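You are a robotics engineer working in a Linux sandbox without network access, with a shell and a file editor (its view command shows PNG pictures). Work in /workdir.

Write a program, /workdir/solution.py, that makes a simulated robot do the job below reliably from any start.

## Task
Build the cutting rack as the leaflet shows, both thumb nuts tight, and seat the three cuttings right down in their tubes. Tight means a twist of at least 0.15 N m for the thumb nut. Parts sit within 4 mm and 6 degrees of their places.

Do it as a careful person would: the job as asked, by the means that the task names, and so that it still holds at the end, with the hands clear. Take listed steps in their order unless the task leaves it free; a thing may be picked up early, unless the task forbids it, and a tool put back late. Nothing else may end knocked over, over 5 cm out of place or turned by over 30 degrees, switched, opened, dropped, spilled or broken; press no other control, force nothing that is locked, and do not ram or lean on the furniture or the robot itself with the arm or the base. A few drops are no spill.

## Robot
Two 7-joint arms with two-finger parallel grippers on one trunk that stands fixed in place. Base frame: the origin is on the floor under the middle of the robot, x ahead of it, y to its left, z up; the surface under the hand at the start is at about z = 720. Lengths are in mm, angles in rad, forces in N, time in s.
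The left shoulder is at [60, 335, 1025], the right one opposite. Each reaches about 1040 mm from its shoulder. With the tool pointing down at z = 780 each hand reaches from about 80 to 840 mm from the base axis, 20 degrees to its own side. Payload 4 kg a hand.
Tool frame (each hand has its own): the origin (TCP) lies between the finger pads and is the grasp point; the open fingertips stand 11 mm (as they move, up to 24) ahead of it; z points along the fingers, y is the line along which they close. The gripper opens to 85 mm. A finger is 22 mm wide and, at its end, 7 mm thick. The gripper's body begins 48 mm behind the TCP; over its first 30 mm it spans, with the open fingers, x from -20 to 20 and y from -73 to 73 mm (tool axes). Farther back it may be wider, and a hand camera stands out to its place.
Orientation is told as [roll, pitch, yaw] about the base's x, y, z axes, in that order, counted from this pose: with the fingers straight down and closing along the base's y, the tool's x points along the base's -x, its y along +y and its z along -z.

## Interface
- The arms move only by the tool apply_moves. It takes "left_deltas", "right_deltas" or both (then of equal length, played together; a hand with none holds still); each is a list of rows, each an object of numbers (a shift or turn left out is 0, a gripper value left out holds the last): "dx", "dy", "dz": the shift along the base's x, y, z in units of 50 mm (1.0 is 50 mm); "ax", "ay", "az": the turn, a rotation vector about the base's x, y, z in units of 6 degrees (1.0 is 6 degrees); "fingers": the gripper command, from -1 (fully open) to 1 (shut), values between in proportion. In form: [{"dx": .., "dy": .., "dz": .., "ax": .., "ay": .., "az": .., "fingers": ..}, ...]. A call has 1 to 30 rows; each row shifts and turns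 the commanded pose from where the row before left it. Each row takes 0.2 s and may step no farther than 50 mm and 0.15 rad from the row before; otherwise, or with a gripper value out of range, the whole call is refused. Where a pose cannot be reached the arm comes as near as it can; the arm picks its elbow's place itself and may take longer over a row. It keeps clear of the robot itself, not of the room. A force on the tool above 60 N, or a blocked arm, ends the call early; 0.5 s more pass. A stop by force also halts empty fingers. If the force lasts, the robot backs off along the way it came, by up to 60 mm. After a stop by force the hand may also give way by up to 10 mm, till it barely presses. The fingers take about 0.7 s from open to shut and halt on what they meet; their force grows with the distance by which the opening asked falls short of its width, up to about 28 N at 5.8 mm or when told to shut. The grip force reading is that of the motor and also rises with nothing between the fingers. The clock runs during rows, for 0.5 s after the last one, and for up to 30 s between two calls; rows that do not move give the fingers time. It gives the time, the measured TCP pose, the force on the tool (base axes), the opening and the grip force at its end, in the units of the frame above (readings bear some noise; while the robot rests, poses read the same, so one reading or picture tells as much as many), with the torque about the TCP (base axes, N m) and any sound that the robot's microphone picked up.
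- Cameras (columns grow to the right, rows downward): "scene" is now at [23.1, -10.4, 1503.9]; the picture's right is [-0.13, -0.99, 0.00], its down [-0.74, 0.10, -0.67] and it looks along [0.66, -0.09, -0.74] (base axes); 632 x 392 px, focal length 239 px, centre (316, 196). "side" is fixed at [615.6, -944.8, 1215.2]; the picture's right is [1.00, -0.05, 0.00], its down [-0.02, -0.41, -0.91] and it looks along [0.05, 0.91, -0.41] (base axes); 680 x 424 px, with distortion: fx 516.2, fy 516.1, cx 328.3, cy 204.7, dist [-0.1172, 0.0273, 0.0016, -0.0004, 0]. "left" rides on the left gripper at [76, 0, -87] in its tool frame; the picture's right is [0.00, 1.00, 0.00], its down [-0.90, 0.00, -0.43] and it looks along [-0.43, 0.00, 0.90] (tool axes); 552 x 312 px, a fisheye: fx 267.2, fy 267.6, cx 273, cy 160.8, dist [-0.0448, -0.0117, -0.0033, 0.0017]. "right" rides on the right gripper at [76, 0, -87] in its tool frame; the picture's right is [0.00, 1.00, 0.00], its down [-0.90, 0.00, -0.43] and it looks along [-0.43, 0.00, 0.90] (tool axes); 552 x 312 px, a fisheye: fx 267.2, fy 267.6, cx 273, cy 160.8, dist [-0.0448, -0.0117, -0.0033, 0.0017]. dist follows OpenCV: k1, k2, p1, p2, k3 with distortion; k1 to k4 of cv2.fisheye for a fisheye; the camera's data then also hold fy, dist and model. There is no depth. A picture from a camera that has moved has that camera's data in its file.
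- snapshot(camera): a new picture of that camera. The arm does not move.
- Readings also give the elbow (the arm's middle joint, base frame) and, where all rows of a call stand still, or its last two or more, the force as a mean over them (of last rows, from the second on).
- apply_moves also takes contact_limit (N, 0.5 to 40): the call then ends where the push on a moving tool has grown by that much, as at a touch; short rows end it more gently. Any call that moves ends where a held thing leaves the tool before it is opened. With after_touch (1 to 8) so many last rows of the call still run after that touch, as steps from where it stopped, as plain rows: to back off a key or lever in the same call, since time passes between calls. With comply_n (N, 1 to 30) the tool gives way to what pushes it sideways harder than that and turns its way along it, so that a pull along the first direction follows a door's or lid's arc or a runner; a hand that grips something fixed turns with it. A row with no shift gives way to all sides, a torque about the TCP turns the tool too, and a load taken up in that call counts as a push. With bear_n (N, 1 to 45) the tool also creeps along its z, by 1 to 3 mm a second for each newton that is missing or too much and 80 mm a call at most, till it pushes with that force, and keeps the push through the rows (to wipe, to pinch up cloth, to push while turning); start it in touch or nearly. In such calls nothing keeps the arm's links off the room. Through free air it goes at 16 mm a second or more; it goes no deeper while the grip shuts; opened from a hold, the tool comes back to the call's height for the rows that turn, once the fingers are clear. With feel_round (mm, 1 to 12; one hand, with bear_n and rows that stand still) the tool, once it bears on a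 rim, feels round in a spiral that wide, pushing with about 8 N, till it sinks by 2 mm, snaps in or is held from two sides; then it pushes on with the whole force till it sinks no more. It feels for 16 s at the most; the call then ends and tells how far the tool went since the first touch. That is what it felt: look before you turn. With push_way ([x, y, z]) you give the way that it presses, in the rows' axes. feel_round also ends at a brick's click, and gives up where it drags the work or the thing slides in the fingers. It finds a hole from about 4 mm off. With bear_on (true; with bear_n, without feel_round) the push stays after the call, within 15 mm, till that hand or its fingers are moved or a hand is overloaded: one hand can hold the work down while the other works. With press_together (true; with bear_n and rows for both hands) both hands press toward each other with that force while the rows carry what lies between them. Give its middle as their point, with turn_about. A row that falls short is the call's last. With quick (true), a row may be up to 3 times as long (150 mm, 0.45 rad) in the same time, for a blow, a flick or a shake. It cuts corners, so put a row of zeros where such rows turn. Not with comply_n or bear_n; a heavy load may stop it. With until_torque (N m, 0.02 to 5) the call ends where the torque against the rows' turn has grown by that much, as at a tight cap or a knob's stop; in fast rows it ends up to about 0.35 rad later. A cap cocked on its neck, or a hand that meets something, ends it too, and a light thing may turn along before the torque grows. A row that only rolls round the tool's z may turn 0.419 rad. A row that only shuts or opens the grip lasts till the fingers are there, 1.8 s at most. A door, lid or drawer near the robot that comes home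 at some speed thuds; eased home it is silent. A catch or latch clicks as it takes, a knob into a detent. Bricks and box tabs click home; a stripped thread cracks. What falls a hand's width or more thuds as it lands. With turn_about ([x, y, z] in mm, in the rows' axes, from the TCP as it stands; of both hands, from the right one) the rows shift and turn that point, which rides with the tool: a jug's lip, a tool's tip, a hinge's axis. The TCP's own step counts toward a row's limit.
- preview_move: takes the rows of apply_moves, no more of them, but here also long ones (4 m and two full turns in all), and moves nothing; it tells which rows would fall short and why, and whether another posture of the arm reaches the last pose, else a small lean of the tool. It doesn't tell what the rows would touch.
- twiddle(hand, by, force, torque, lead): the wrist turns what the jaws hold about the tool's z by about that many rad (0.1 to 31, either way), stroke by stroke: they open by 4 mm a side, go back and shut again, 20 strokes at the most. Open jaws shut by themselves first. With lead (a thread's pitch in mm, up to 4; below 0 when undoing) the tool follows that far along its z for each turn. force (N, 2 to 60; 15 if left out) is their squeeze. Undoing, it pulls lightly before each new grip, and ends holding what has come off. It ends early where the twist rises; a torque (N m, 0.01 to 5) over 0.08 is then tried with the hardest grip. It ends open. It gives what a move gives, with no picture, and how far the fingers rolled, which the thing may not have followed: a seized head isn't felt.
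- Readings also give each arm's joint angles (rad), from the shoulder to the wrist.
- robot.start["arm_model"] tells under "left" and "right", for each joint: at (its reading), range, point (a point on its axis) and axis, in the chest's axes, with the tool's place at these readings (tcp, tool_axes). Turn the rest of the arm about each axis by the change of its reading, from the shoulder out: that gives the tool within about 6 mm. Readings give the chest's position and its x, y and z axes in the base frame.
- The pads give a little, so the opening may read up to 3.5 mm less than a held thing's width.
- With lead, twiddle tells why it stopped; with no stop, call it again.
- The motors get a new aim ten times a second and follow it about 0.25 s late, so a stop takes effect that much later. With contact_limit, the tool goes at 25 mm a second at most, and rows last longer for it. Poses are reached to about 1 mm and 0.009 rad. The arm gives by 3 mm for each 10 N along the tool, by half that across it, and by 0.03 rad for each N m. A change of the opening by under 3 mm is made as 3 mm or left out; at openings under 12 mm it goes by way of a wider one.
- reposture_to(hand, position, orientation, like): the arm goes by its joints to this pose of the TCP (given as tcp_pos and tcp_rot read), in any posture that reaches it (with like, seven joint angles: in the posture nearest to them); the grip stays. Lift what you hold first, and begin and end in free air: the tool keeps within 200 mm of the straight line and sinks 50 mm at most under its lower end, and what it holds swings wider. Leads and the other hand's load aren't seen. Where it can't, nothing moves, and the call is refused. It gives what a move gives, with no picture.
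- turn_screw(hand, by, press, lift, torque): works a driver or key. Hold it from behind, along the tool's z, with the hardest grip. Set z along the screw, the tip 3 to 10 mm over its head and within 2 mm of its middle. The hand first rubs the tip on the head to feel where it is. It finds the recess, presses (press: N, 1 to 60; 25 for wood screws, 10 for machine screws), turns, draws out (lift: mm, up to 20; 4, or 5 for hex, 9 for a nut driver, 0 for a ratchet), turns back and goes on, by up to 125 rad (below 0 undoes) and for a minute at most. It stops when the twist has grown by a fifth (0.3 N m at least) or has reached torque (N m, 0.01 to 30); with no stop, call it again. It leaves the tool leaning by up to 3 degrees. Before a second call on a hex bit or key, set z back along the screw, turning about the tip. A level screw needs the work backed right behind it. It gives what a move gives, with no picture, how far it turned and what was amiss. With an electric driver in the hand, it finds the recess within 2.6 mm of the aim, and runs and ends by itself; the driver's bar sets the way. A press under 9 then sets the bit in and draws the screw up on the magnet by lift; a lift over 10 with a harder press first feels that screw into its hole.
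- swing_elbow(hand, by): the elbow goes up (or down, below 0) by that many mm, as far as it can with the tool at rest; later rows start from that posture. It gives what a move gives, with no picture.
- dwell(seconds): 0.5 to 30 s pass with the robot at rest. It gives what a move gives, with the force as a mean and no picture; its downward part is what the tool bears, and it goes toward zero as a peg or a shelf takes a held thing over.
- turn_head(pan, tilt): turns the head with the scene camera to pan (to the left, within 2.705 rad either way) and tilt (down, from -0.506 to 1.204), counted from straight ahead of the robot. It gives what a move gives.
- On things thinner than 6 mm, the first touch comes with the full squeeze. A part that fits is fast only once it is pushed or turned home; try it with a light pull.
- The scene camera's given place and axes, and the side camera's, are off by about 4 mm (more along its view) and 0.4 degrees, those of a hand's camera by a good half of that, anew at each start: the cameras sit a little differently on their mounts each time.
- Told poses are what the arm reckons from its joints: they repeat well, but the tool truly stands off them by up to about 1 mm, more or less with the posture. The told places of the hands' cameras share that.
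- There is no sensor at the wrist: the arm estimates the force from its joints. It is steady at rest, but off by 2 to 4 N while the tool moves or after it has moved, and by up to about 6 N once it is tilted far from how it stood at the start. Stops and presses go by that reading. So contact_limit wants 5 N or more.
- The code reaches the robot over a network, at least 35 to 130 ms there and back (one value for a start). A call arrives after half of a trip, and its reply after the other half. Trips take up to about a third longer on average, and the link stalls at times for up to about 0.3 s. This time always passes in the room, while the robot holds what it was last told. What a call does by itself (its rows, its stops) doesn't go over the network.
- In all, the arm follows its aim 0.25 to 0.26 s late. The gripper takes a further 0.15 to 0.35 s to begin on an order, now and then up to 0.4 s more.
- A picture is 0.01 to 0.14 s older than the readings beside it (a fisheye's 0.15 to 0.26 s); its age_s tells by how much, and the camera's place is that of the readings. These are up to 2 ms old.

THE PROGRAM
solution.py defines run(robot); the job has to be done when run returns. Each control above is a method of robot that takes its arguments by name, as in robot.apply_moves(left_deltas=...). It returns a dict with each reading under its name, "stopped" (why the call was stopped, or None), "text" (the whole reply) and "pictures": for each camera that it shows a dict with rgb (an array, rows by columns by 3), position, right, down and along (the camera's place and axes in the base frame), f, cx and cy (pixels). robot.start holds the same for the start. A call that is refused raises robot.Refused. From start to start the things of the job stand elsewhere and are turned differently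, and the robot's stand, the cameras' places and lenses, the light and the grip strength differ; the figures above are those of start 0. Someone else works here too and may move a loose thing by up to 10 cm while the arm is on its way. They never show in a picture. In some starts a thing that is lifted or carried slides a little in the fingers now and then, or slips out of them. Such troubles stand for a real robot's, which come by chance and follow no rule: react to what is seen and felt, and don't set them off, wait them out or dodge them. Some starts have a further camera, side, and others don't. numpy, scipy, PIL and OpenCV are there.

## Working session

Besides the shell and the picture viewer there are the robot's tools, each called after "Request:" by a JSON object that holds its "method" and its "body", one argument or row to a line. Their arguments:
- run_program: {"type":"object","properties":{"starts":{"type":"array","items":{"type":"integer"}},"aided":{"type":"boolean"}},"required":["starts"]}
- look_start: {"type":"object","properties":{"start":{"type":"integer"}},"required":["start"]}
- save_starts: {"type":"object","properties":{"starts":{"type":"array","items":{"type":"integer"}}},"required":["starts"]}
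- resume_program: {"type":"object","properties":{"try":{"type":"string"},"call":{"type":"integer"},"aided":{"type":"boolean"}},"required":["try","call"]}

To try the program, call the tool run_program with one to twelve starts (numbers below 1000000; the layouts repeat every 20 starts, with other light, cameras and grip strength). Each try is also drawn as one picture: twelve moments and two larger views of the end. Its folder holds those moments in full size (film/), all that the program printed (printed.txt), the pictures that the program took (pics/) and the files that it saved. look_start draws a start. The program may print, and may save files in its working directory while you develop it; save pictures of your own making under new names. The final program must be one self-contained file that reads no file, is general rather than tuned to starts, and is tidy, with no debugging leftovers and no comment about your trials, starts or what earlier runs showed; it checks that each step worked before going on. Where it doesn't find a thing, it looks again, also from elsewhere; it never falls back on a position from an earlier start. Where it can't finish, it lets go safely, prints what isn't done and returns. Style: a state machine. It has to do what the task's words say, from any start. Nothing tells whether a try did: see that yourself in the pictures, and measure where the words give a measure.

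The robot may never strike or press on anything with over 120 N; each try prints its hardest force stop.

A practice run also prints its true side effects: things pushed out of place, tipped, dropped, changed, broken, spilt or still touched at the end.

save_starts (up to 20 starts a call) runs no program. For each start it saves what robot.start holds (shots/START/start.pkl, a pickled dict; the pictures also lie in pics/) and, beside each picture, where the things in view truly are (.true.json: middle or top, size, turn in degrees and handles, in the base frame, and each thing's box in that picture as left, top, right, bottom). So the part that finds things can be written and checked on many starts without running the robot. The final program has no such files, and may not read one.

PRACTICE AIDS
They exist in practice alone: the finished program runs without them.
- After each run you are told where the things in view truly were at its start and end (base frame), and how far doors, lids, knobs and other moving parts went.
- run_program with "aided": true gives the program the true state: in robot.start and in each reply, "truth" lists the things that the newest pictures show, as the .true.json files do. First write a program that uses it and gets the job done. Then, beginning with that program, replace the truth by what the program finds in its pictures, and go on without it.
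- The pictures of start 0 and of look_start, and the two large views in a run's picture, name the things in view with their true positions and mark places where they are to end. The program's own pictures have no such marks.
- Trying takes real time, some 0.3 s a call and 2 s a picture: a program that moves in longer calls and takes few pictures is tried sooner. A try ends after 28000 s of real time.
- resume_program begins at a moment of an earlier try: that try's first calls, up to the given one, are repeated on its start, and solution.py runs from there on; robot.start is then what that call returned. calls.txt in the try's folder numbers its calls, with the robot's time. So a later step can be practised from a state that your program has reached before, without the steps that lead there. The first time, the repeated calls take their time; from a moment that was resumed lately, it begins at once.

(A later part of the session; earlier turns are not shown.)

View /tmp/v.png

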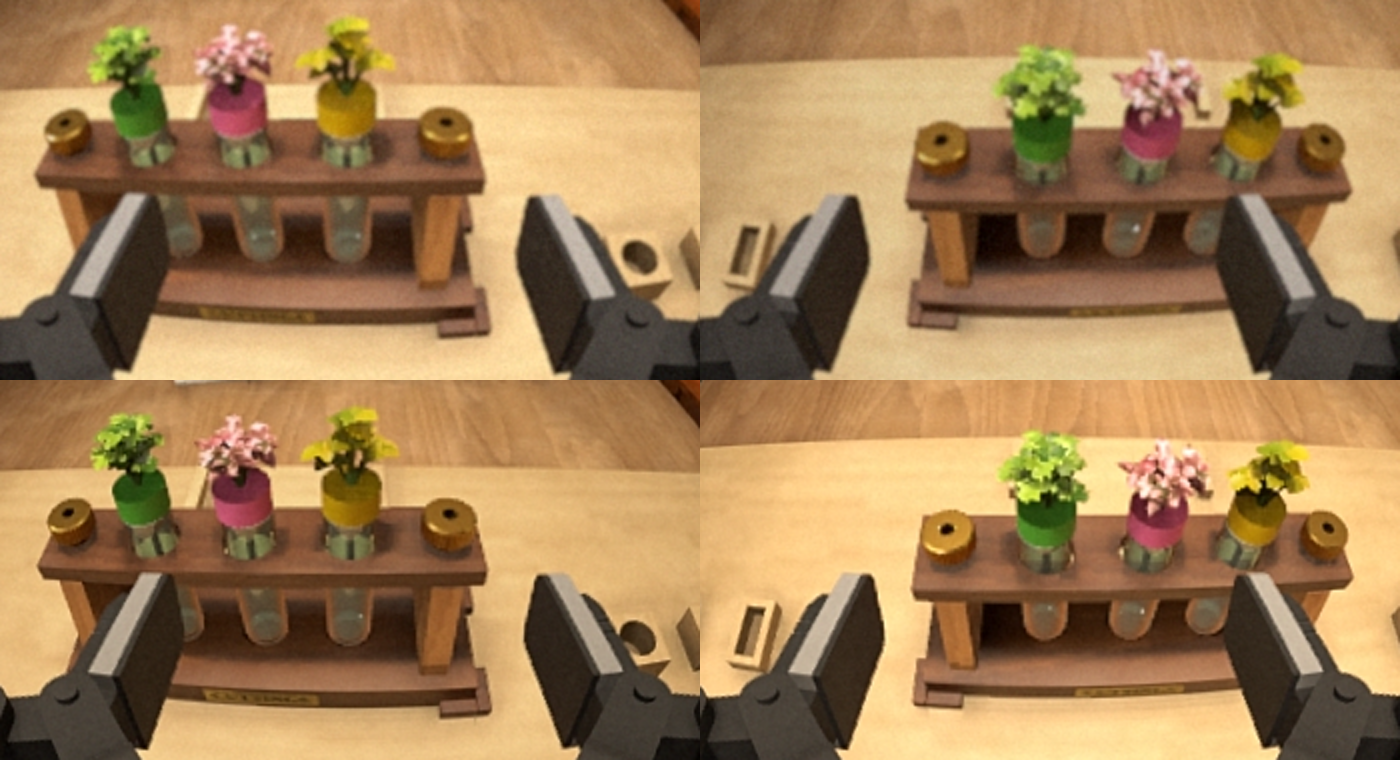

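```bash
cd /workdir; ls; wc -l src/*; grep -n "MOST_LEAN\|def \|TRIES_PER_STEP" src/g_job.py
```

```text
anom.py
bundle.py
cam.py
colset.py
dv.py
dw.py
ed.py
explib.py
hook_drop.py
hook_drop2.py
hook_x.py
ins.sh
lg.sh
mk.sh
nutset.py
old
pics
rect.py
runs
seg.sh
shots
solution.py
src
st.sh
start0
t1.py
t10.py
t11.py
t12.py
t13.py
t14.py
t15.py
t2.py
t3.py
t4.py
t5.py
t6.py
t7.py
t8.py
t9.py
tw.sh
v
vl.py
   232 src/a_geometry.py
   282 src/b_kit.py
   354 src/c_vision.py
   220 src/d_hands.py
   157 src/e_planning.py
   138 src/f_scene.py
   580 src/g_job.py
   116 src/z_dev.py
  2079 total
21:MOST_LEAN = 0.04  # of the finished rack
22:TRIES_PER_STEP = 12
25:def misfit(kind, pose, goal):
32:def sits_at(kind, pose, goal):
36:def deep_in(kind, pose, goal):
42:def tool_for(kind, held, tool, goal):
54:    def __init__(self, robot):
69:    def run(self):
80:    def use(self, hand):
85:    def sagged(self):
90:    def load(self):
97:    def route_to(self, goal):
100:    def go_to(self, station):
112:    def can_reach(self, *goals):
121:    def travel(self, goal, exact=True):
125:    def open_to(self, opening):
135:    def back_off(self):
138:    def let_go(self, width):
144:    def reach_in(self, tool):
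154:    def press_on(self, part, force, drag=None):
168:    def look_from(self, viewpoint, anchor=None):
183:    def look_over(self, viewpoints):
186:    def sight_part(self, part, guesses, views, spreads, **options):
195:    def right_way_round(self, part, pose, views):
207:    def sight_held(self, view):
214:    def sight_seated(self, part, guesses, views):
221:    def sight_base(self, views, blockers=()):
228:    def stud_offset(self, base, view, blockers):
239:    def seat(self):
242:    def seat_of(self, step, base):
248:    def get_ready(self):
256:    def survey(self):
270:    def read_leaflet(self):
278:    def choose(self):
290:    def seek(self):
304:    def study(self):
317:    def plan_move(self):
334:    def nudge(self):
343:    def approach(self):
357:    def pick(self):
381:    def align(self):
405:    def reorient(self):
411:    def insert(self):
431:    def verify(self):
447:    def fasten(self):
477:    def lay_down(self):
487:    def put_back(self):
503:    def inspect(self):
513:            if step.kind is RAIL and pose is not None and tilt_of(pose) > MOST_LEAN:
523:    def straighten(self):
530:    def retire(self):
537:    def let_down(self):
548:    def recover(self, state, setback):
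558:        if self.setbacks[self.step] >= TRIES_PER_STEP:
565:    def open_steps(self):
568:    def report(self):
579:def run(robot):
```

```bash
cd /workdir; cat src/g_job.py
```

```text
# ------------------------------------------------------------------- the job

# Viewpoints: the TCP's place from the base or from a part, and the tool's forward lean.
SURVEYS = ([(-130, y, 210, 0.6) for y in (-250, 0, 250)],
           [(-40, y, 190, 0.5) for y in (-330, -110, 110, 300)],
           [(-190, y, 150, 0.7) for y in (-330, -110, 110, 300)])
CLOSE_VIEWPOINTS = [(-30, -90, 65, 0.6), (-100, 0, 50, 1.1), (-30, 90, 65, 0.6)]
LEAFLET_VIEWPOINTS = [(130, -40, 170, 1.35), (170, -90, 160, 1.3), (60, 0, 170, 1.5), (150, 90, 170, 1.35)]
RACK_VIEWPOINTS = [(-110, y, 200, 0.6) for y in (-70, 70)]
INSPECTION_VIEWPOINTS = [(-105, -45, 140, 1.3), (-90, 45, 160, 1.15)]

# How far a guessed pose may be off, usually and at worst: three shifts and three turns.
NEARBY = np.array([[3, 3, 1.5, 0.04, 0.04, 0.05], [9, 9, 1.5, 0.04, 0.04, 0.15]])
SEATED = np.array([[1.5, 1.5, 2, 0.03, 0.03, 0.03], [4.5, 4.5, 6, 0.09, 0.09, 0.09]])
IN_HAND = np.array([[2.5, 0.5, 2, 0.02, 0.09, 0.015], [5.5, 0.7, 5.5, 0.025, 0.35, 0.025]])
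IN_MORTISE = np.array([0.5, 0.5, 0.1, 0.005, 0.003, 0.01])

GLEAM_IN_HAND = 0.1  # a tube's mouth between the fingers shows more, its closed end less
MOST_LEAN = 0.04  # of the finished rack
TRIES_PER_STEP = 12


def misfit(kind, pose, goal):
    """How far a part is from a goal pose: sideways, upward and in angle."""
    offset = apply(pose, kind.model.centre) - apply(goal, kind.model.centre)
    twist = 0 if kind.round else nearest_angle(2 * heading(inverse(goal) @ pose), 0) / 2
    return norm(offset[:2]), offset[2], np.hypot(norm(swing(pose[:3, 2], goal[:3, 2])), twist)


def sits_at(kind, pose, goal):
    return pose is not None and (np.abs(misfit(kind, pose, goal)) < kind.tolerance).all()


def deep_in(kind, pose, goal):
    """Whether a part is so far into its seat that drawing it out could lift the rack."""
    sideways, upward, _ = misfit(kind, pose, goal)
    return sideways < 10 and upward < kind.entry - 22


def tool_for(kind, held, tool, goal):
    """The tool pose nearest to the given one that brings the held part to a goal."""
    pose = tool @ held
    pose = turn(swing(pose[:3, 2], goal[:3, 2])) @ pose
    if not kind.round:
        pose = pose @ turn(-nearest_angle(2 * heading(inverse(goal) @ pose), 0) / 2 * Z)
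    return placed(pose, goal[:3, 3]) @ inverse(held)


class Job:
    """The state machine. Each state is a method that returns the next state."""

    def __init__(self, robot):
        self.hands = [Hand(robot, "right"), Hand(robot, "left")]
        self.hand = None  # the hand at work; the other one is parked
        self.scene = Scene()
        self.steps = []
        self.seated = {}  # step: its part
        self.tight = set()
        self.inspected = False
        self.turned = Counter()  # step: how far its nut has been spun
        self.setbacks = Counter()
        self.searches = 0  # for the part that is lost
        self.step = self.part = self.plan = None
        self.held = None  # the carried part's pose in the tool frame
        self.goal = None  # where the carried part is to go

    def run(self):
        state = self.get_ready
        while state:
            try:
                state = state()
            except Setback as setback:
                state = self.recover(state, setback)
        self.report()

    # ---- moving

    def use(self, hand):
        if self.hand not in (None, hand):
            self.go_to(PARKED)
        self.hand = hand

    def sagged(self):
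        """The held part's pose in the tool frame, and the poses to which it may have slid down between the pads."""
        down = unit(self.hand.pose[2, :3] * [-1, 0, -1])
        return [shift(*way * down) @ self.held for way in np.arange(0, self.part.kind.sag + 1, 10)]

    def load(self):
        """Points of the carried part in the tool frame, and what is in the way of it and of the hand."""
        if self.held is None:
            return np.zeros((0, 3)), self.scene.obstacles()
        points = np.concatenate([self.part.kind.model.cloud(held) for held in self.sagged()])
        return points, self.scene.obstacles(self.part)

    def route_to(self, goal):
        return route(self.hand, goal, *self.load())

    def go_to(self, station):
        """Goes by the joints to a station, starting from the one that suits the tool's lean, or else the other."""
        hand, near = self.hand, station_for(self.hand.pose)
        if hand.is_at(station):
            return
        for start in (near, OTHER_STATION[near]):
            if not hand.is_at(start):
                hand.move(self.route_to(hand.pose_at(start)), exact=False)
            if hand.reposture(station) or hand.reposture(OTHER_STATION[station]) and hand.reposture(station):
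                return
        raise Setback("the arm finds no way back")

    def can_reach(self, *goals):
        """Whether the hand gets through some poses, if need be after a fresh start from a station."""
        hand, station = self.hand, station_for(goals[0])
        bent_wrongly = hand.joints[5] > 0 if station is LEVEL else hand.joints[5] < -1.2 and goals[0][2, 2] < -0.8
        if (self.held is not None or not bent_wrongly) and hand.reaches(*goals):
            return True
        self.go_to(station)
        return hand.reaches(*goals)

    def travel(self, goal, exact=True):
        self.can_reach(goal)
        self.hand.move(self.route_to(goal), exact=exact)

    def open_to(self, opening):
        """Sets the empty fingers, having risen until nothing is between or beside them."""
        hand = self.hand
        if abs(opening - hand.opening) > 2:
            sweep = np.concatenate([hand_cloud(round(width)) for width in np.linspace(hand.opening, opening, 4)])
            lift, = least_lifts(hand, [hand.pose], sweep, self.scene.obstacles())
            if lift:
                hand.move([hand.within_reach(shift(z=lift) @ hand.pose)], exact=False)
            hand.set_fingers(opening)

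    def back_off(self):
        self.hand.move([self.hand.within_reach(self.hand.pose @ shift(z=-STANDOFF))], 15)

    def let_go(self, width):
        hand, play = self.hand, self.part.kind.release
        self.part.pose, self.held = hand.pose @ self.held, None
        hand.set_fingers(min(width + play, roomy_opening(hand.pose, width, self.scene.obstacles(self.part))))
        self.back_off()

    def reach_in(self, tool):
        """Brings the open fingers from the standoff to a tool pose, stopping at any touch."""
        self.hand.move([self.hand.within_reach(tool @ shift(z=10 - STANDOFF))])
        for _ in range(2):
            self.hand.creep(tool)
            if norm((self.hand.pose - tool)[:3, 3]) < 2.5:
                return
        self.back_off()
        raise Setback("something is in the way of the fingers")

    def press_on(self, part, force, drag=None):
        """Sets the shut fingertips down on top of a part, if there is room, and may drag it some way."""
        hand, tool = plan_touch(self.hands, part.kind, part.pose, self.scene.obstacles(part))
        if tool is not None:
            self.use(hand)
            self.open_to(0)
            self.travel(shift(z=30) @ tool)
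            hand.creep(shift(z=-6) @ tool, force=force)
            if drag is not None:
                hand.wipe(drag)
            hand.move([shift(z=40) @ hand.pose], 15)

    # ---- seeing

    def look_from(self, viewpoint, anchor=None):
        """A view from beside an anchor, or the base, with the hand on that side unless a part is being carried."""
        if anchor is None:
            base = self.scene.base if self.scene.base is not None else shift(*WORK_AREA.mean(0) + [-30, 0, 30])
            position = anchor = apply(base, viewpoint[:3])
        else:
            position = anchor + viewpoint[:3]
        if self.held is None:
            self.use(self.hands[int(anchor[1] > 60)])
            self.open_to(FULL_OPENING)
        tool = tool_pose(position, -viewpoint[3] * Y, np.pi)
        lift, = least_lifts(self.hand, [tool], *self.load())
        self.travel(shift(z=lift) @ tool, exact=False)
        return self.hand.look()

    def look_over(self, viewpoints):
        return [self.look_from(point) for point in viewpoints[::-1 if self.hand is self.hands[1] else 1]]

    def sight_part(self, part, guesses, views, spreads, **options):
        """Locates a part near one of some guessed poses, or farther off if it fits clearly better there; else None."""
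        kind, blockers, fits = part.kind, self.scene.obstacles(part), []
        for guess in guesses:
            for spread, bonus in zip(spreads, (0.08, 0)):
                pose, support = locate(kind.model, guess, views, spread, blockers, kind.gains, **options)
                fits.append((support + bonus, pose if support > kind.least_support else None))
        return self.right_way_round(part, max(fits, key=lambda fit: fit[0])[1], views)

    def right_way_round(self, part, pose, views):
        """The pose, turned end for end if it is that of a fallen tube whose mouth is at the other end."""
        if pose is None or part.kind is not TUBE or not part.strayed:
            return pose
        for view in views:
            here, there = (mouth_gleam(way, view, self.scene.obstacles(part)) for way in (pose, pose @ END_FOR_END))
            part.mouth_evidence += here - there if self.held is None else 10 * (here - GLEAM_IN_HAND)
        if part.mouth_evidence >= 0:
            return pose
        part.mouth_evidence *= -1
        return pose @ END_FOR_END

    def sight_held(self, view):
        """The held part's pose; where the fingers stand wider than the part, it may sit askew between them."""
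        tool, askew = self.hand.pose, 0.08 * max(0, self.hand.opening - self.plan.grasp.width)
        spreads = [np.minimum(IN_HAND[0], self.part.kind.leeway_held), IN_HAND[1] + [0, 0, 0, askew, 0, askew]]
        guesses = [tool @ held for held in self.sagged()]
        return self.sight_part(self.part, guesses, [view], spreads, axes=tool, pivot=apply(tool, 15 * Z))

    def sight_seated(self, part, guesses, views):
        """A part's pose on the rack, or None; a cutting has to show its colour, as a bare tube has much its outline."""
        pose = self.sight_part(part, guesses, views, np.minimum(SEATED, part.kind.leeway))
        if pose is not None and part.kind.collar and not shows_collar(part.kind.collar, pose, views):
            return None
        return pose

    def sight_base(self, views, blockers=()):
        """The base's pose as the views show it, going by all the wooden parts of the rack; else None."""
        base, wood = self.scene.base, [step for step in self.seated if step.kind in (UPRIGHT, RAIL)]
        others = [(step.kind.model, part.pose) for step, part in self.seated.items() if step not in wood]
        pose, support = locate(rack_after(wood).model, base, views, FIXED, [*blockers, *others], pivot=base[:3, 3])
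        return pose if support > BASE.least_support else None

    def stud_offset(self, base, view, blockers):
        """How far the studs that the step's part goes over stand off their places, on average."""
        offsets = []
        for step, part in self.seated.items():
            if step.kind is UPRIGHT and abs(step.seat[1] - self.step.seat[1]) < 100:
                seat = self.seat_of(step, base)
                others = [item for item in self.scene.obstacles(part) if item[1] is not self.part.pose]
                pose, _ = locate(UPRIGHT.model, seat, [view], IN_MORTISE, others + blockers, pivot=seat[:3, 3])
                offsets.append(apply(pose, 77 * Z) - apply(seat, 77 * Z))
        return np.mean(offsets, 0) * [1, 1, 0]

    def seat(self):
        return self.seat_of(self.step, self.scene.base)

    def seat_of(self, step, base):
        """Where a step's part goes; a nut that is not yet tight stands higher."""
        return base @ shift(*step.seat) @ shift(z=NUT_TRAVEL * (step.kind is NUT and step not in self.tight))

    # ---- states

    def get_ready(self):
        for hand in self.hands:
            hand.look()
            if not hand.reposture(PARKED):
                self.use(hand)
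                self.go_to(PARKED)
        return self.survey

    def survey(self):
        """Looks for the base and the parts, from other places while something is missing."""
        for viewpoints in SURVEYS:
            views = self.look_over(viewpoints)
            if self.scene.base is None:
                self.scene.find_base(views)
            if self.scene.base is not None:
                self.scene.find_supplied(views)
            if not self.scene.missing():
                break
        if self.scene.base is None:
            raise Setback("the rack's base is not in sight")
        return self.read_leaflet

    def read_leaflet(self):
        for viewpoint in LEAFLET_VIEWPOINTS:
            colours = colours_on_leaflet(self.look_from(viewpoint))
            if colours:
                self.steps = assembly_steps(colours)
                return self.choose
        raise Setback("the leaflet can't be read")

    def choose(self):
        """Takes up the first open step, with a lost part for it or else the nearest one."""
        self.step = next(iter(self.open_steps()), None)
        self.part = self.seated.get(self.step)
        if self.step is None:
            return self.inspect
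        if self.part:
            return self.fasten
        spare = [part for part in self.scene.parts if part.kind is self.step.kind and part not in self.seated.values()]
        self.part = min(spare, key=lambda part: 0 if part.pose is None else norm((part.pose - self.seat())[:3, 3]))
        return self.seek if self.part.pose is None else self.plan_move

    def seek(self):
        """Looks over the table for a lost part, from other places after each failure."""
        part = self.part
        views = self.look_over(SURVEYS[self.searches % len(SURVEYS)])
        self.searches += 1
        self.scene.follow_rack(views, rack_after(self.seated))
        seats = [self.seat_of(step, self.scene.base) for step in self.open_steps() if step.kind is part.kind]
        guesses = seats + [part.home] * (part.home is not None)
        finds = self.scene.find_fallen(part.kind, views, part.last_seen, np.inf, guesses)
        if max(map(part.promise, finds), default=0) < LEAST_PROMISE:
            raise Setback(f"no free {part.kind.name} is in sight")
        part.pose = max(finds, key=part.promise)[1]
        return self.study

    def study(self):
        """Makes out from close by how a part lies."""
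        part, lead = self.part, self.part.pose
        centre = apply(lead, part.kind.model.centre)
        views = [self.look_from(point, centre) for point in CLOSE_VIEWPOINTS]
        part.pose = None
        finds = self.scene.find_fallen(part.kind, views, centre, part.kind.model.radius / 2 + 20, [lead])
        if not finds or finds[0][0] < LEAST_SCORE:
            part.false_leads.append(centre)
            raise Setback("a closer look does not show the part")
        part.pose, part.false_leads = self.right_way_round(part, finds[0][1], views), []
        return self.verify if sits_at(part.kind, part.pose, self.seat()) else self.plan_move

    def plan_move(self):
        """Plans to take the part to its seat or, failing that, to lay it down in a handier pose."""
        part, kind, obstacles = self.part, self.part.kind, self.scene.obstacles(self.part)
        for _ in range(8):
            self.plan = plan = (
                plan_transfer(self.hands, kind, kind.holds, part.pose, self.seat(), obstacles)
                or plan_laying(self.hands, kind, part.pose, self.scene.free_spots(part), self.seat(), obstacles))
            if not plan:
                break
            self.use(plan.hand)
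            if station_for(plan.pick) is LEVEL:
                self.go_to(LEVEL)
            if self.can_reach(plan.pick, plan.place):
                return self.approach
            plan.hand.ruled_out.append(plan.place if plan.hand.reaches(plan.pick) else plan.pick)
        return self.nudge

    def nudge(self):
        """Drags a part that can't be taken hold of toward the open, unless it stands in its holder."""
        part, spot = self.part, self.scene.free_spots(self.part)[0]
        if not (part.kind.holder and sits_at(part.kind, part.home, part.pose)):
            part.dragged = way_into_open(part.kind, part.pose, spot, part.dragged, self.scene.obstacles(part))
            self.press_on(part, 7, part.dragged)
        part.lose(part.pose)
        raise Setback("there is no room to take hold of the part")

    def approach(self):
        """Stops short of the part and looks whether it is still where it was seen."""
        part, plan = self.part, self.plan
        self.open_to(roomy_opening(plan.pick, plan.grasp.width, self.scene.obstacles(part)))
        self.travel(plan.pick @ shift(z=-STANDOFF))
        part.pose = self.sight_part(part, [plan.start], [self.hand.look()], np.minimum(NEARBY, part.kind.leeway))
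        if part.pose is None:
            part.lose(plan.start)
            raise Setback("the part is not where it was seen")
        sideways, upward, angle = misfit(part.kind, part.pose, plan.start)
        if np.hypot(sideways, upward) > 5 or angle > 0.12:
            raise Setback("the part lies a little differently")
        return self.pick

    def pick(self):
        hand, part, plan = self.hand, self.part, self.plan
        grip = apply(inverse(plan.start) @ plan.pick, 15 * Z)
        before, after = apply(plan.start, grip), apply(part.pose, grip)
        self.reach_in(shift(*after - before) @ turn(rotation_between(plan.start, part.pose) * Z, before) @ plan.pick)
        opening, slack = hand.opening, min(4, part.kind.slack + self.setbacks[self.step] / 3)
        hand.set_fingers(0)
        if not hand.holding or not -4 < hand.opening - plan.grasp.width < slack:
            width, part.pose = hand.opening, plan.start
            hand.ruled_out.append(plan.pick)
            hand.set_fingers(opening)
            self.back_off()
            if part.strayed or width < 2:
                part.lose(plan.start)
            raise Setback(f"the fingers shut at {width} mm")
        self.held, self.goal, self.searches = inverse(plan.pick) @ plan.start, plan.goal, 0
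        obstacles = self.scene.obstacles(part)
        if is_roofed(part.kind, part.pose, obstacles):
            way = way_into_open(part.kind, part.pose, self.scene.free_spots(part)[0], np.zeros(3), obstacles)
            hand.creep(shift(z=5) @ hand.pose, shift(*way + 5 * Z) @ hand.pose)
        if not sits_at(part.kind, plan.goal, self.seat()):
            return self.lay_down
        return self.insert if deep_in(part.kind, part.pose, plan.goal) else self.align

    def align(self):
        """Sees the held part and the rack in one picture and brings the part over its seat."""
        hand, kind = self.hand, self.part.kind
        tool = tool_for(kind, self.held, self.plan.place, self.goal)
        aside = kind.aside + 10 * (self.setbacks[self.step] % 3)
        for sag in (kind.sag, 0, 0):
            self.travel(shift(-aside, 0, kind.entry + sag + 22) @ tool)
            view = hand.look()
            pose = self.sight_held(view)
            base = None if pose is None else self.sight_base([view], [(kind.model, pose)])
            if base is None:
                raise Setback("the part and the rack can't both be made out")
            self.held, self.goal = inverse(hand.pose) @ pose, self.seat_of(self.step, base)
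            if kind in (RAIL, NUT):
                self.goal = shift(*self.stud_offset(base, view, [(kind.model, pose)])) @ self.goal
            before, tool = tool, tool_for(kind, self.held, tool, self.goal)
            room = room_at(tool, hand.opening, PLAYS[-1], self.scene.obstacles(self.part))
            if np.isinf(hand.strain(tool)) or room < -1:
                return self.put_back
            if not sag and norm(rotation_between(before, tool)) < 0.04:
                break
        hand.move([shift(z=kind.entry + height) @ tool for height in (22, 12)], 20)
        return self.insert

    def reorient(self):
        """Looks for the rack from higher up, with the part in hand."""
        self.scene.follow_rack(self.look_over(RACK_VIEWPOINTS), rack_after(self.seated))
        self.goal = self.seat()
        return self.align

    def insert(self):
        """Lowers the part by touch and lets go only once it is down, or too far in to be drawn out."""
        hand, kind = self.hand, self.part.kind
        tool = tool_for(kind, self.held, hand.pose, self.goal)
        over = shift(z=min(kind.entry, (hand.pose - tool)[2, 3]) + 3) @ tool
        hand.creep(over, shift(z=-3) @ tool, force=kind.push)
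        if (hand.pose - tool)[2, 3] > kind.snag:
            hand.feel_down()
            if kind.tolerance[1] < (hand.pose - tool)[2, 3] < kind.entry / 2:
                hand.creep(shift(z=-3) @ tool, force=kind.push)
        pose = self.sight_held(hand.look())
        if pose is not None:
            self.held = inverse(hand.pose) @ pose
        pose = hand.pose @ self.held
        if not sits_at(kind, pose, self.goal) and not deep_in(kind, pose, self.goal):
            hand.move([shift(z=kind.entry + 12 - (hand.pose - tool)[2, 3]) @ hand.pose], 10)
            raise Setback("the part does not go in")
        self.let_go(max(hand.opening, self.plan.grasp.width))
        return self.verify

    def verify(self):
        part, view = self.part, self.hand.look()
        base = self.sight_base([view], [(part.kind.model, part.pose)])
        seat = self.seat() if base is None else self.seat_of(self.step, base)
        part.pose = self.sight_seated(part, [seat, part.pose], [view])
        if not sits_at(part.kind, part.pose, seat):
            if part.pose is None or not deep_in(part.kind, part.pose, seat):
                part.lose(seat)
            raise Setback("the part does not sit in its place")
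        self.seated[self.step] = part
        if part.kind is not NUT:
            part.pose = self.seat()
        for hand in self.hands:
            hand.ruled_out.clear()
        return self.choose

    def fasten(self):
        """Spins the nut down the length of its thread, then tightens it."""
        nut = self.part
        home = shift(*apply(nut.pose, 10 * Z)[:2], apply(self.scene.base, self.step.seat)[2])
        hand, tool = plan_turning(self.hands, apply(home, 10 * Z))
        self.use(hand)
        self.open_to(40)
        self.travel(tool @ shift(z=-STANDOFF))
        if not sits_at(NUT, self.sight_seated(nut, [nut.pose], [hand.look()]), nut.pose):
            del self.seated[self.step]
            nut.lose(nut.pose)
            raise Setback("the nut is not on its stud")
        self.reach_in(tool)
        for _ in range(5):
            reply = hand.call("twiddle", hand=hand.name, by=8, force=15, torque=1.6 * TIGHT, lead=THREAD_PITCH)
            self.turned[self.step] += reply["fingers rolled"]
            hand.move([tool], 5)
            if reply["stopped"]:
                break
        twist, nut.pose = hand.tighten(tool), home
        hand.set_fingers(45)
        self.back_off()
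        if twist < TIGHT:
            raise Setback(f"the nut has only stood up to {twist:.2f} N m")
        if self.turned[self.step] < 0.6 * 2 * np.pi * NUT_TRAVEL / THREAD_PITCH:
            raise Setback("the nut jams before it is down")
        print(f"{self.step.name}: stands up to {twist:.2f} N m")
        self.tight.add(self.step)
        return self.choose

    def lay_down(self):
        """Sets the held part down by touch, outside the rack."""
        self.travel(shift(z=self.part.kind.stand + 25) @ self.plan.place)
        self.hand.creep(shift(z=-8) @ self.plan.place)
        if (self.hand.pose - self.plan.place)[2, 3] > 4:
            self.hand.creep(shift(z=-8) @ self.plan.place)
        self.let_go(self.hand.opening)
        self.part.strayed = True
        return self.choose

    def put_back(self):
        """Finds a place for a part that can't be fitted as it is held: its holder, or a free spot."""
        hand, part, obstacles = self.hand, self.part, self.scene.obstacles(self.part)
        self.setbacks[self.step] += 1
        spots, grasp = self.scene.free_spots(part), Grasp(inverse(self.held), hand.opening, 0)
        for goal in [part.home] * (part.home is not None) + list(layings(part.kind, spots, obstacles)):
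            tools, strains = stances(hand, part.kind, goal, [grasp], obstacles)
            _, tool = best_stance(tools[0], strains[0], grasp.width, obstacles)
            if tool is not None:
                break
        else:
            tool = placed(self.plan.pick, spots[0])
            tool = shift(z=spots[0][2] - apply(tool @ self.held, part.kind.skin)[:, 2].min()) @ tool
        self.plan = self.plan._replace(place=tool)
        return self.lay_down

    def inspect(self):
        """Looks at the finished rack from the front; a cutting that has risen or tipped is seated anew."""
        views = [self.look_from(point) for point in INSPECTION_VIEWPOINTS]
        base = self.sight_base(views)
        if base is None:
            self.scene.follow_rack(self.look_over(RACK_VIEWPOINTS), rack_after(self.seated))
            raise Setback("the rack is not in sight")
        for step, part in list(self.seated.items()):
            seat = self.seat_of(step, base)
            pose = self.sight_seated(part, [seat], views)
            if step.kind is RAIL and pose is not None and tilt_of(pose) > MOST_LEAN:
                return self.straighten
            if step.kind in CUTTINGS.values() and not sits_at(step.kind, pose, seat):
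                self.step = step
                part.lose(seat)
                del self.seated[step]
                raise Setback("the part no longer sits in its place")
        self.inspected = True
        return self.retire

    def straighten(self):
        """Presses the uprights of a leaning rack back into their mortises."""
        for step, part in self.seated.items():
            if step.kind is NUT:
                self.press_on(part, UPRIGHT.push)
        raise Setback("the rack was leaning")

    def retire(self):
        if self.held is not None and self.hand.holding:
            self.put_back()()
        if self.hand:
            self.go_to(PARKED)
        return None

    def let_down(self):
        """The last resort with a part in hand: lowers it by touch onto a free spot, turned as it is."""
        farthest_in = max(self.scene.free_spots(self.part), key=lambda spot: spot[0])
        over = placed(self.hand.pose, farthest_in + 150 * Z)
        self.hand.move(self.route_to(over), exact=False)
        self.hand.creep(shift(z=-150) @ self.hand.pose)
        self.let_go(self.hand.opening)
        return self.retire

    # ---- when a check fails

    def recover(self, state, setback):
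        print(f"{self.step.name if self.step else state.__name__}: {setback}")
        self.setbacks[self.step] += 1
        if self.held is not None and not self.hand.holding:
            self.part.lose(self.hand.pose @ self.held)
            self.held = None
        if self.step not in self.seated:
            self.tight.discard(self.step)
        if state in (self.retire, self.let_down):
            return self.let_down if state == self.retire and self.held is not None else None
        if self.setbacks[self.step] >= TRIES_PER_STEP:
            return self.retire
        if self.held is not None:
            remedies = (self.put_back, self.align, self.reorient, self.align)
            return self.put_back if state == self.lay_down else remedies[self.setbacks[self.step] % 4]
        return self.choose if self.steps else self.survey

    def open_steps(self):
        return [step for step in self.steps if step not in (self.tight if step.kind is NUT else self.seated)]

    def report(self):
        if not self.steps:
            print("Not done: the whole job.")
        elif self.open_steps():
            print("Not done:", ", ".join(step.name for step in self.open_steps()) + ".")
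        elif not self.inspected:
            print("Not done: all the parts were fitted, but the rack does not stand as it should.")
        else:
            print("The rack is built, both nuts are tight and the cuttings are seated.")


def run(robot):
    Job(robot).run()
```

```bash
cd /workdir; ls runs | tail -5; ls runs/049*; cat /tmp/m3.py; cat runs/049*/*213*/printed.txt; ls runs/049*/*213*
```

```text
049_start219
049_start220
049_start221
049_start222
049_start223
runs/049_start212:
calls.txt
film
film.png
pics
printed.txt
solution.py

runs/049_start213:
calls.txt
film
film.png
pics
printed.txt
solution.py

runs/049_start214:
calls.txt
film
film.png
pics
printed.txt
solution.py

runs/049_start215:
calls.txt
film
film.png
pics
printed.txt
solution.py

runs/049_start216:
calls.txt
film
film.png
pics
printed.txt
solution.py

runs/049_start217:
calls.txt
film
film.png
pics
printed.txt
solution.py

runs/049_start218:
calls.txt
film
film.png
pics
printed.txt
solution.py

runs/049_start219:
calls.txt
film
film.png
pics
printed.txt
solution.py

runs/049_start220:
calls.txt
film
film.png
pics
printed.txt
solution.py

runs/049_start221:
calls.txt
film
film.png
pics
printed.txt
solution.py

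runs/049_start222:
calls.txt
film
film.png
pics
printed.txt
solution.py

runs/049_start223:
calls.txt
film
film.png
pics
printed.txt
solution.py
import sys; sys.path.insert(0,'/tmp'); sys.path.insert(0,'/workdir')
from m2 import *
import pickle
st=pickle.load(open('/workdir/shots/202/start.pkl','rb'))
class Rb: start=st
T={n:Hand(Rb,n).told_mount for n in ('left','right')}
def load(run):
    V=views(run); M={}
    for n in T:
        M[n]=max((true_mount(pic(V[k]),T[n],85.2) for k in [k for k in V if n in k][:2]),key=lambda f:f[1])[0]
    def view(k,op=85):
        n=k.split('_')[1]; d=pic(V[k]); tool=camera_pose(d)@inverse(T[n])
        return View(d,tool@M[n],[(finger_shade(op),tool)])
    return [k for k in V if 'left' in k or 'right' in k],view
steps=assembly_steps(['green','pink','yellow'])
def inspect(vs,upto=11):
    b0=shift(718,-75,752); S=steps[:upto]
    parts=[(s.kind.model,b0@shift(*s.seat)) for s in S]
    fx=[(BASE.holder,b0@shift(z=-20)),(BASE.model,b0)]
    base,s=locate(rack_after(steps[:3]).model,b0,vs,FIXED,parts[3:],pivot=b0[:3,3])
    bo,s2=locate(BASE.model,base,vs,FIXED,parts,pivot=b0[:3,3])
    out=f'rack {base[:3,3].round(1)} base-only {bo[:3,3].round(1)} {s2:.2f}'
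    for i,stp in enumerate(S[:5]):
        seat=bo@shift(*stp.seat)
        fits=[locate(stp.kind.model,seat,vs,sp,fx+parts[:i]+parts[i+1:],stp.kind.gains) for sp in np.minimum(SEATED,stp.kind.leeway)]
        p,s=max(zip(fits,(0.08,0)),key=lambda f:f[0][1]+f[1])[0]
        out+=f' |{stp.kind.name[:2]} {(apply(p,stp.kind.model.centre)-apply(seat,stp.kind.model.centre)).round(1)} t{tilt_of(p):.3f}'
    return out
if __name__=='__main__':
    np.set_printoptions(suppress=True)
    for run in sys.argv[1:]:
        ks,view=load(run)
        print(run[-3:],inspect([view(k) for k in ks[-2:]]).replace('  ',' ').replace('  ',' '),flush=True)cat: 'runs/049*/*213*/printed.txt': No such file or directory
ls: cannot access 'runs/049*/*213*': No such file or directory
```

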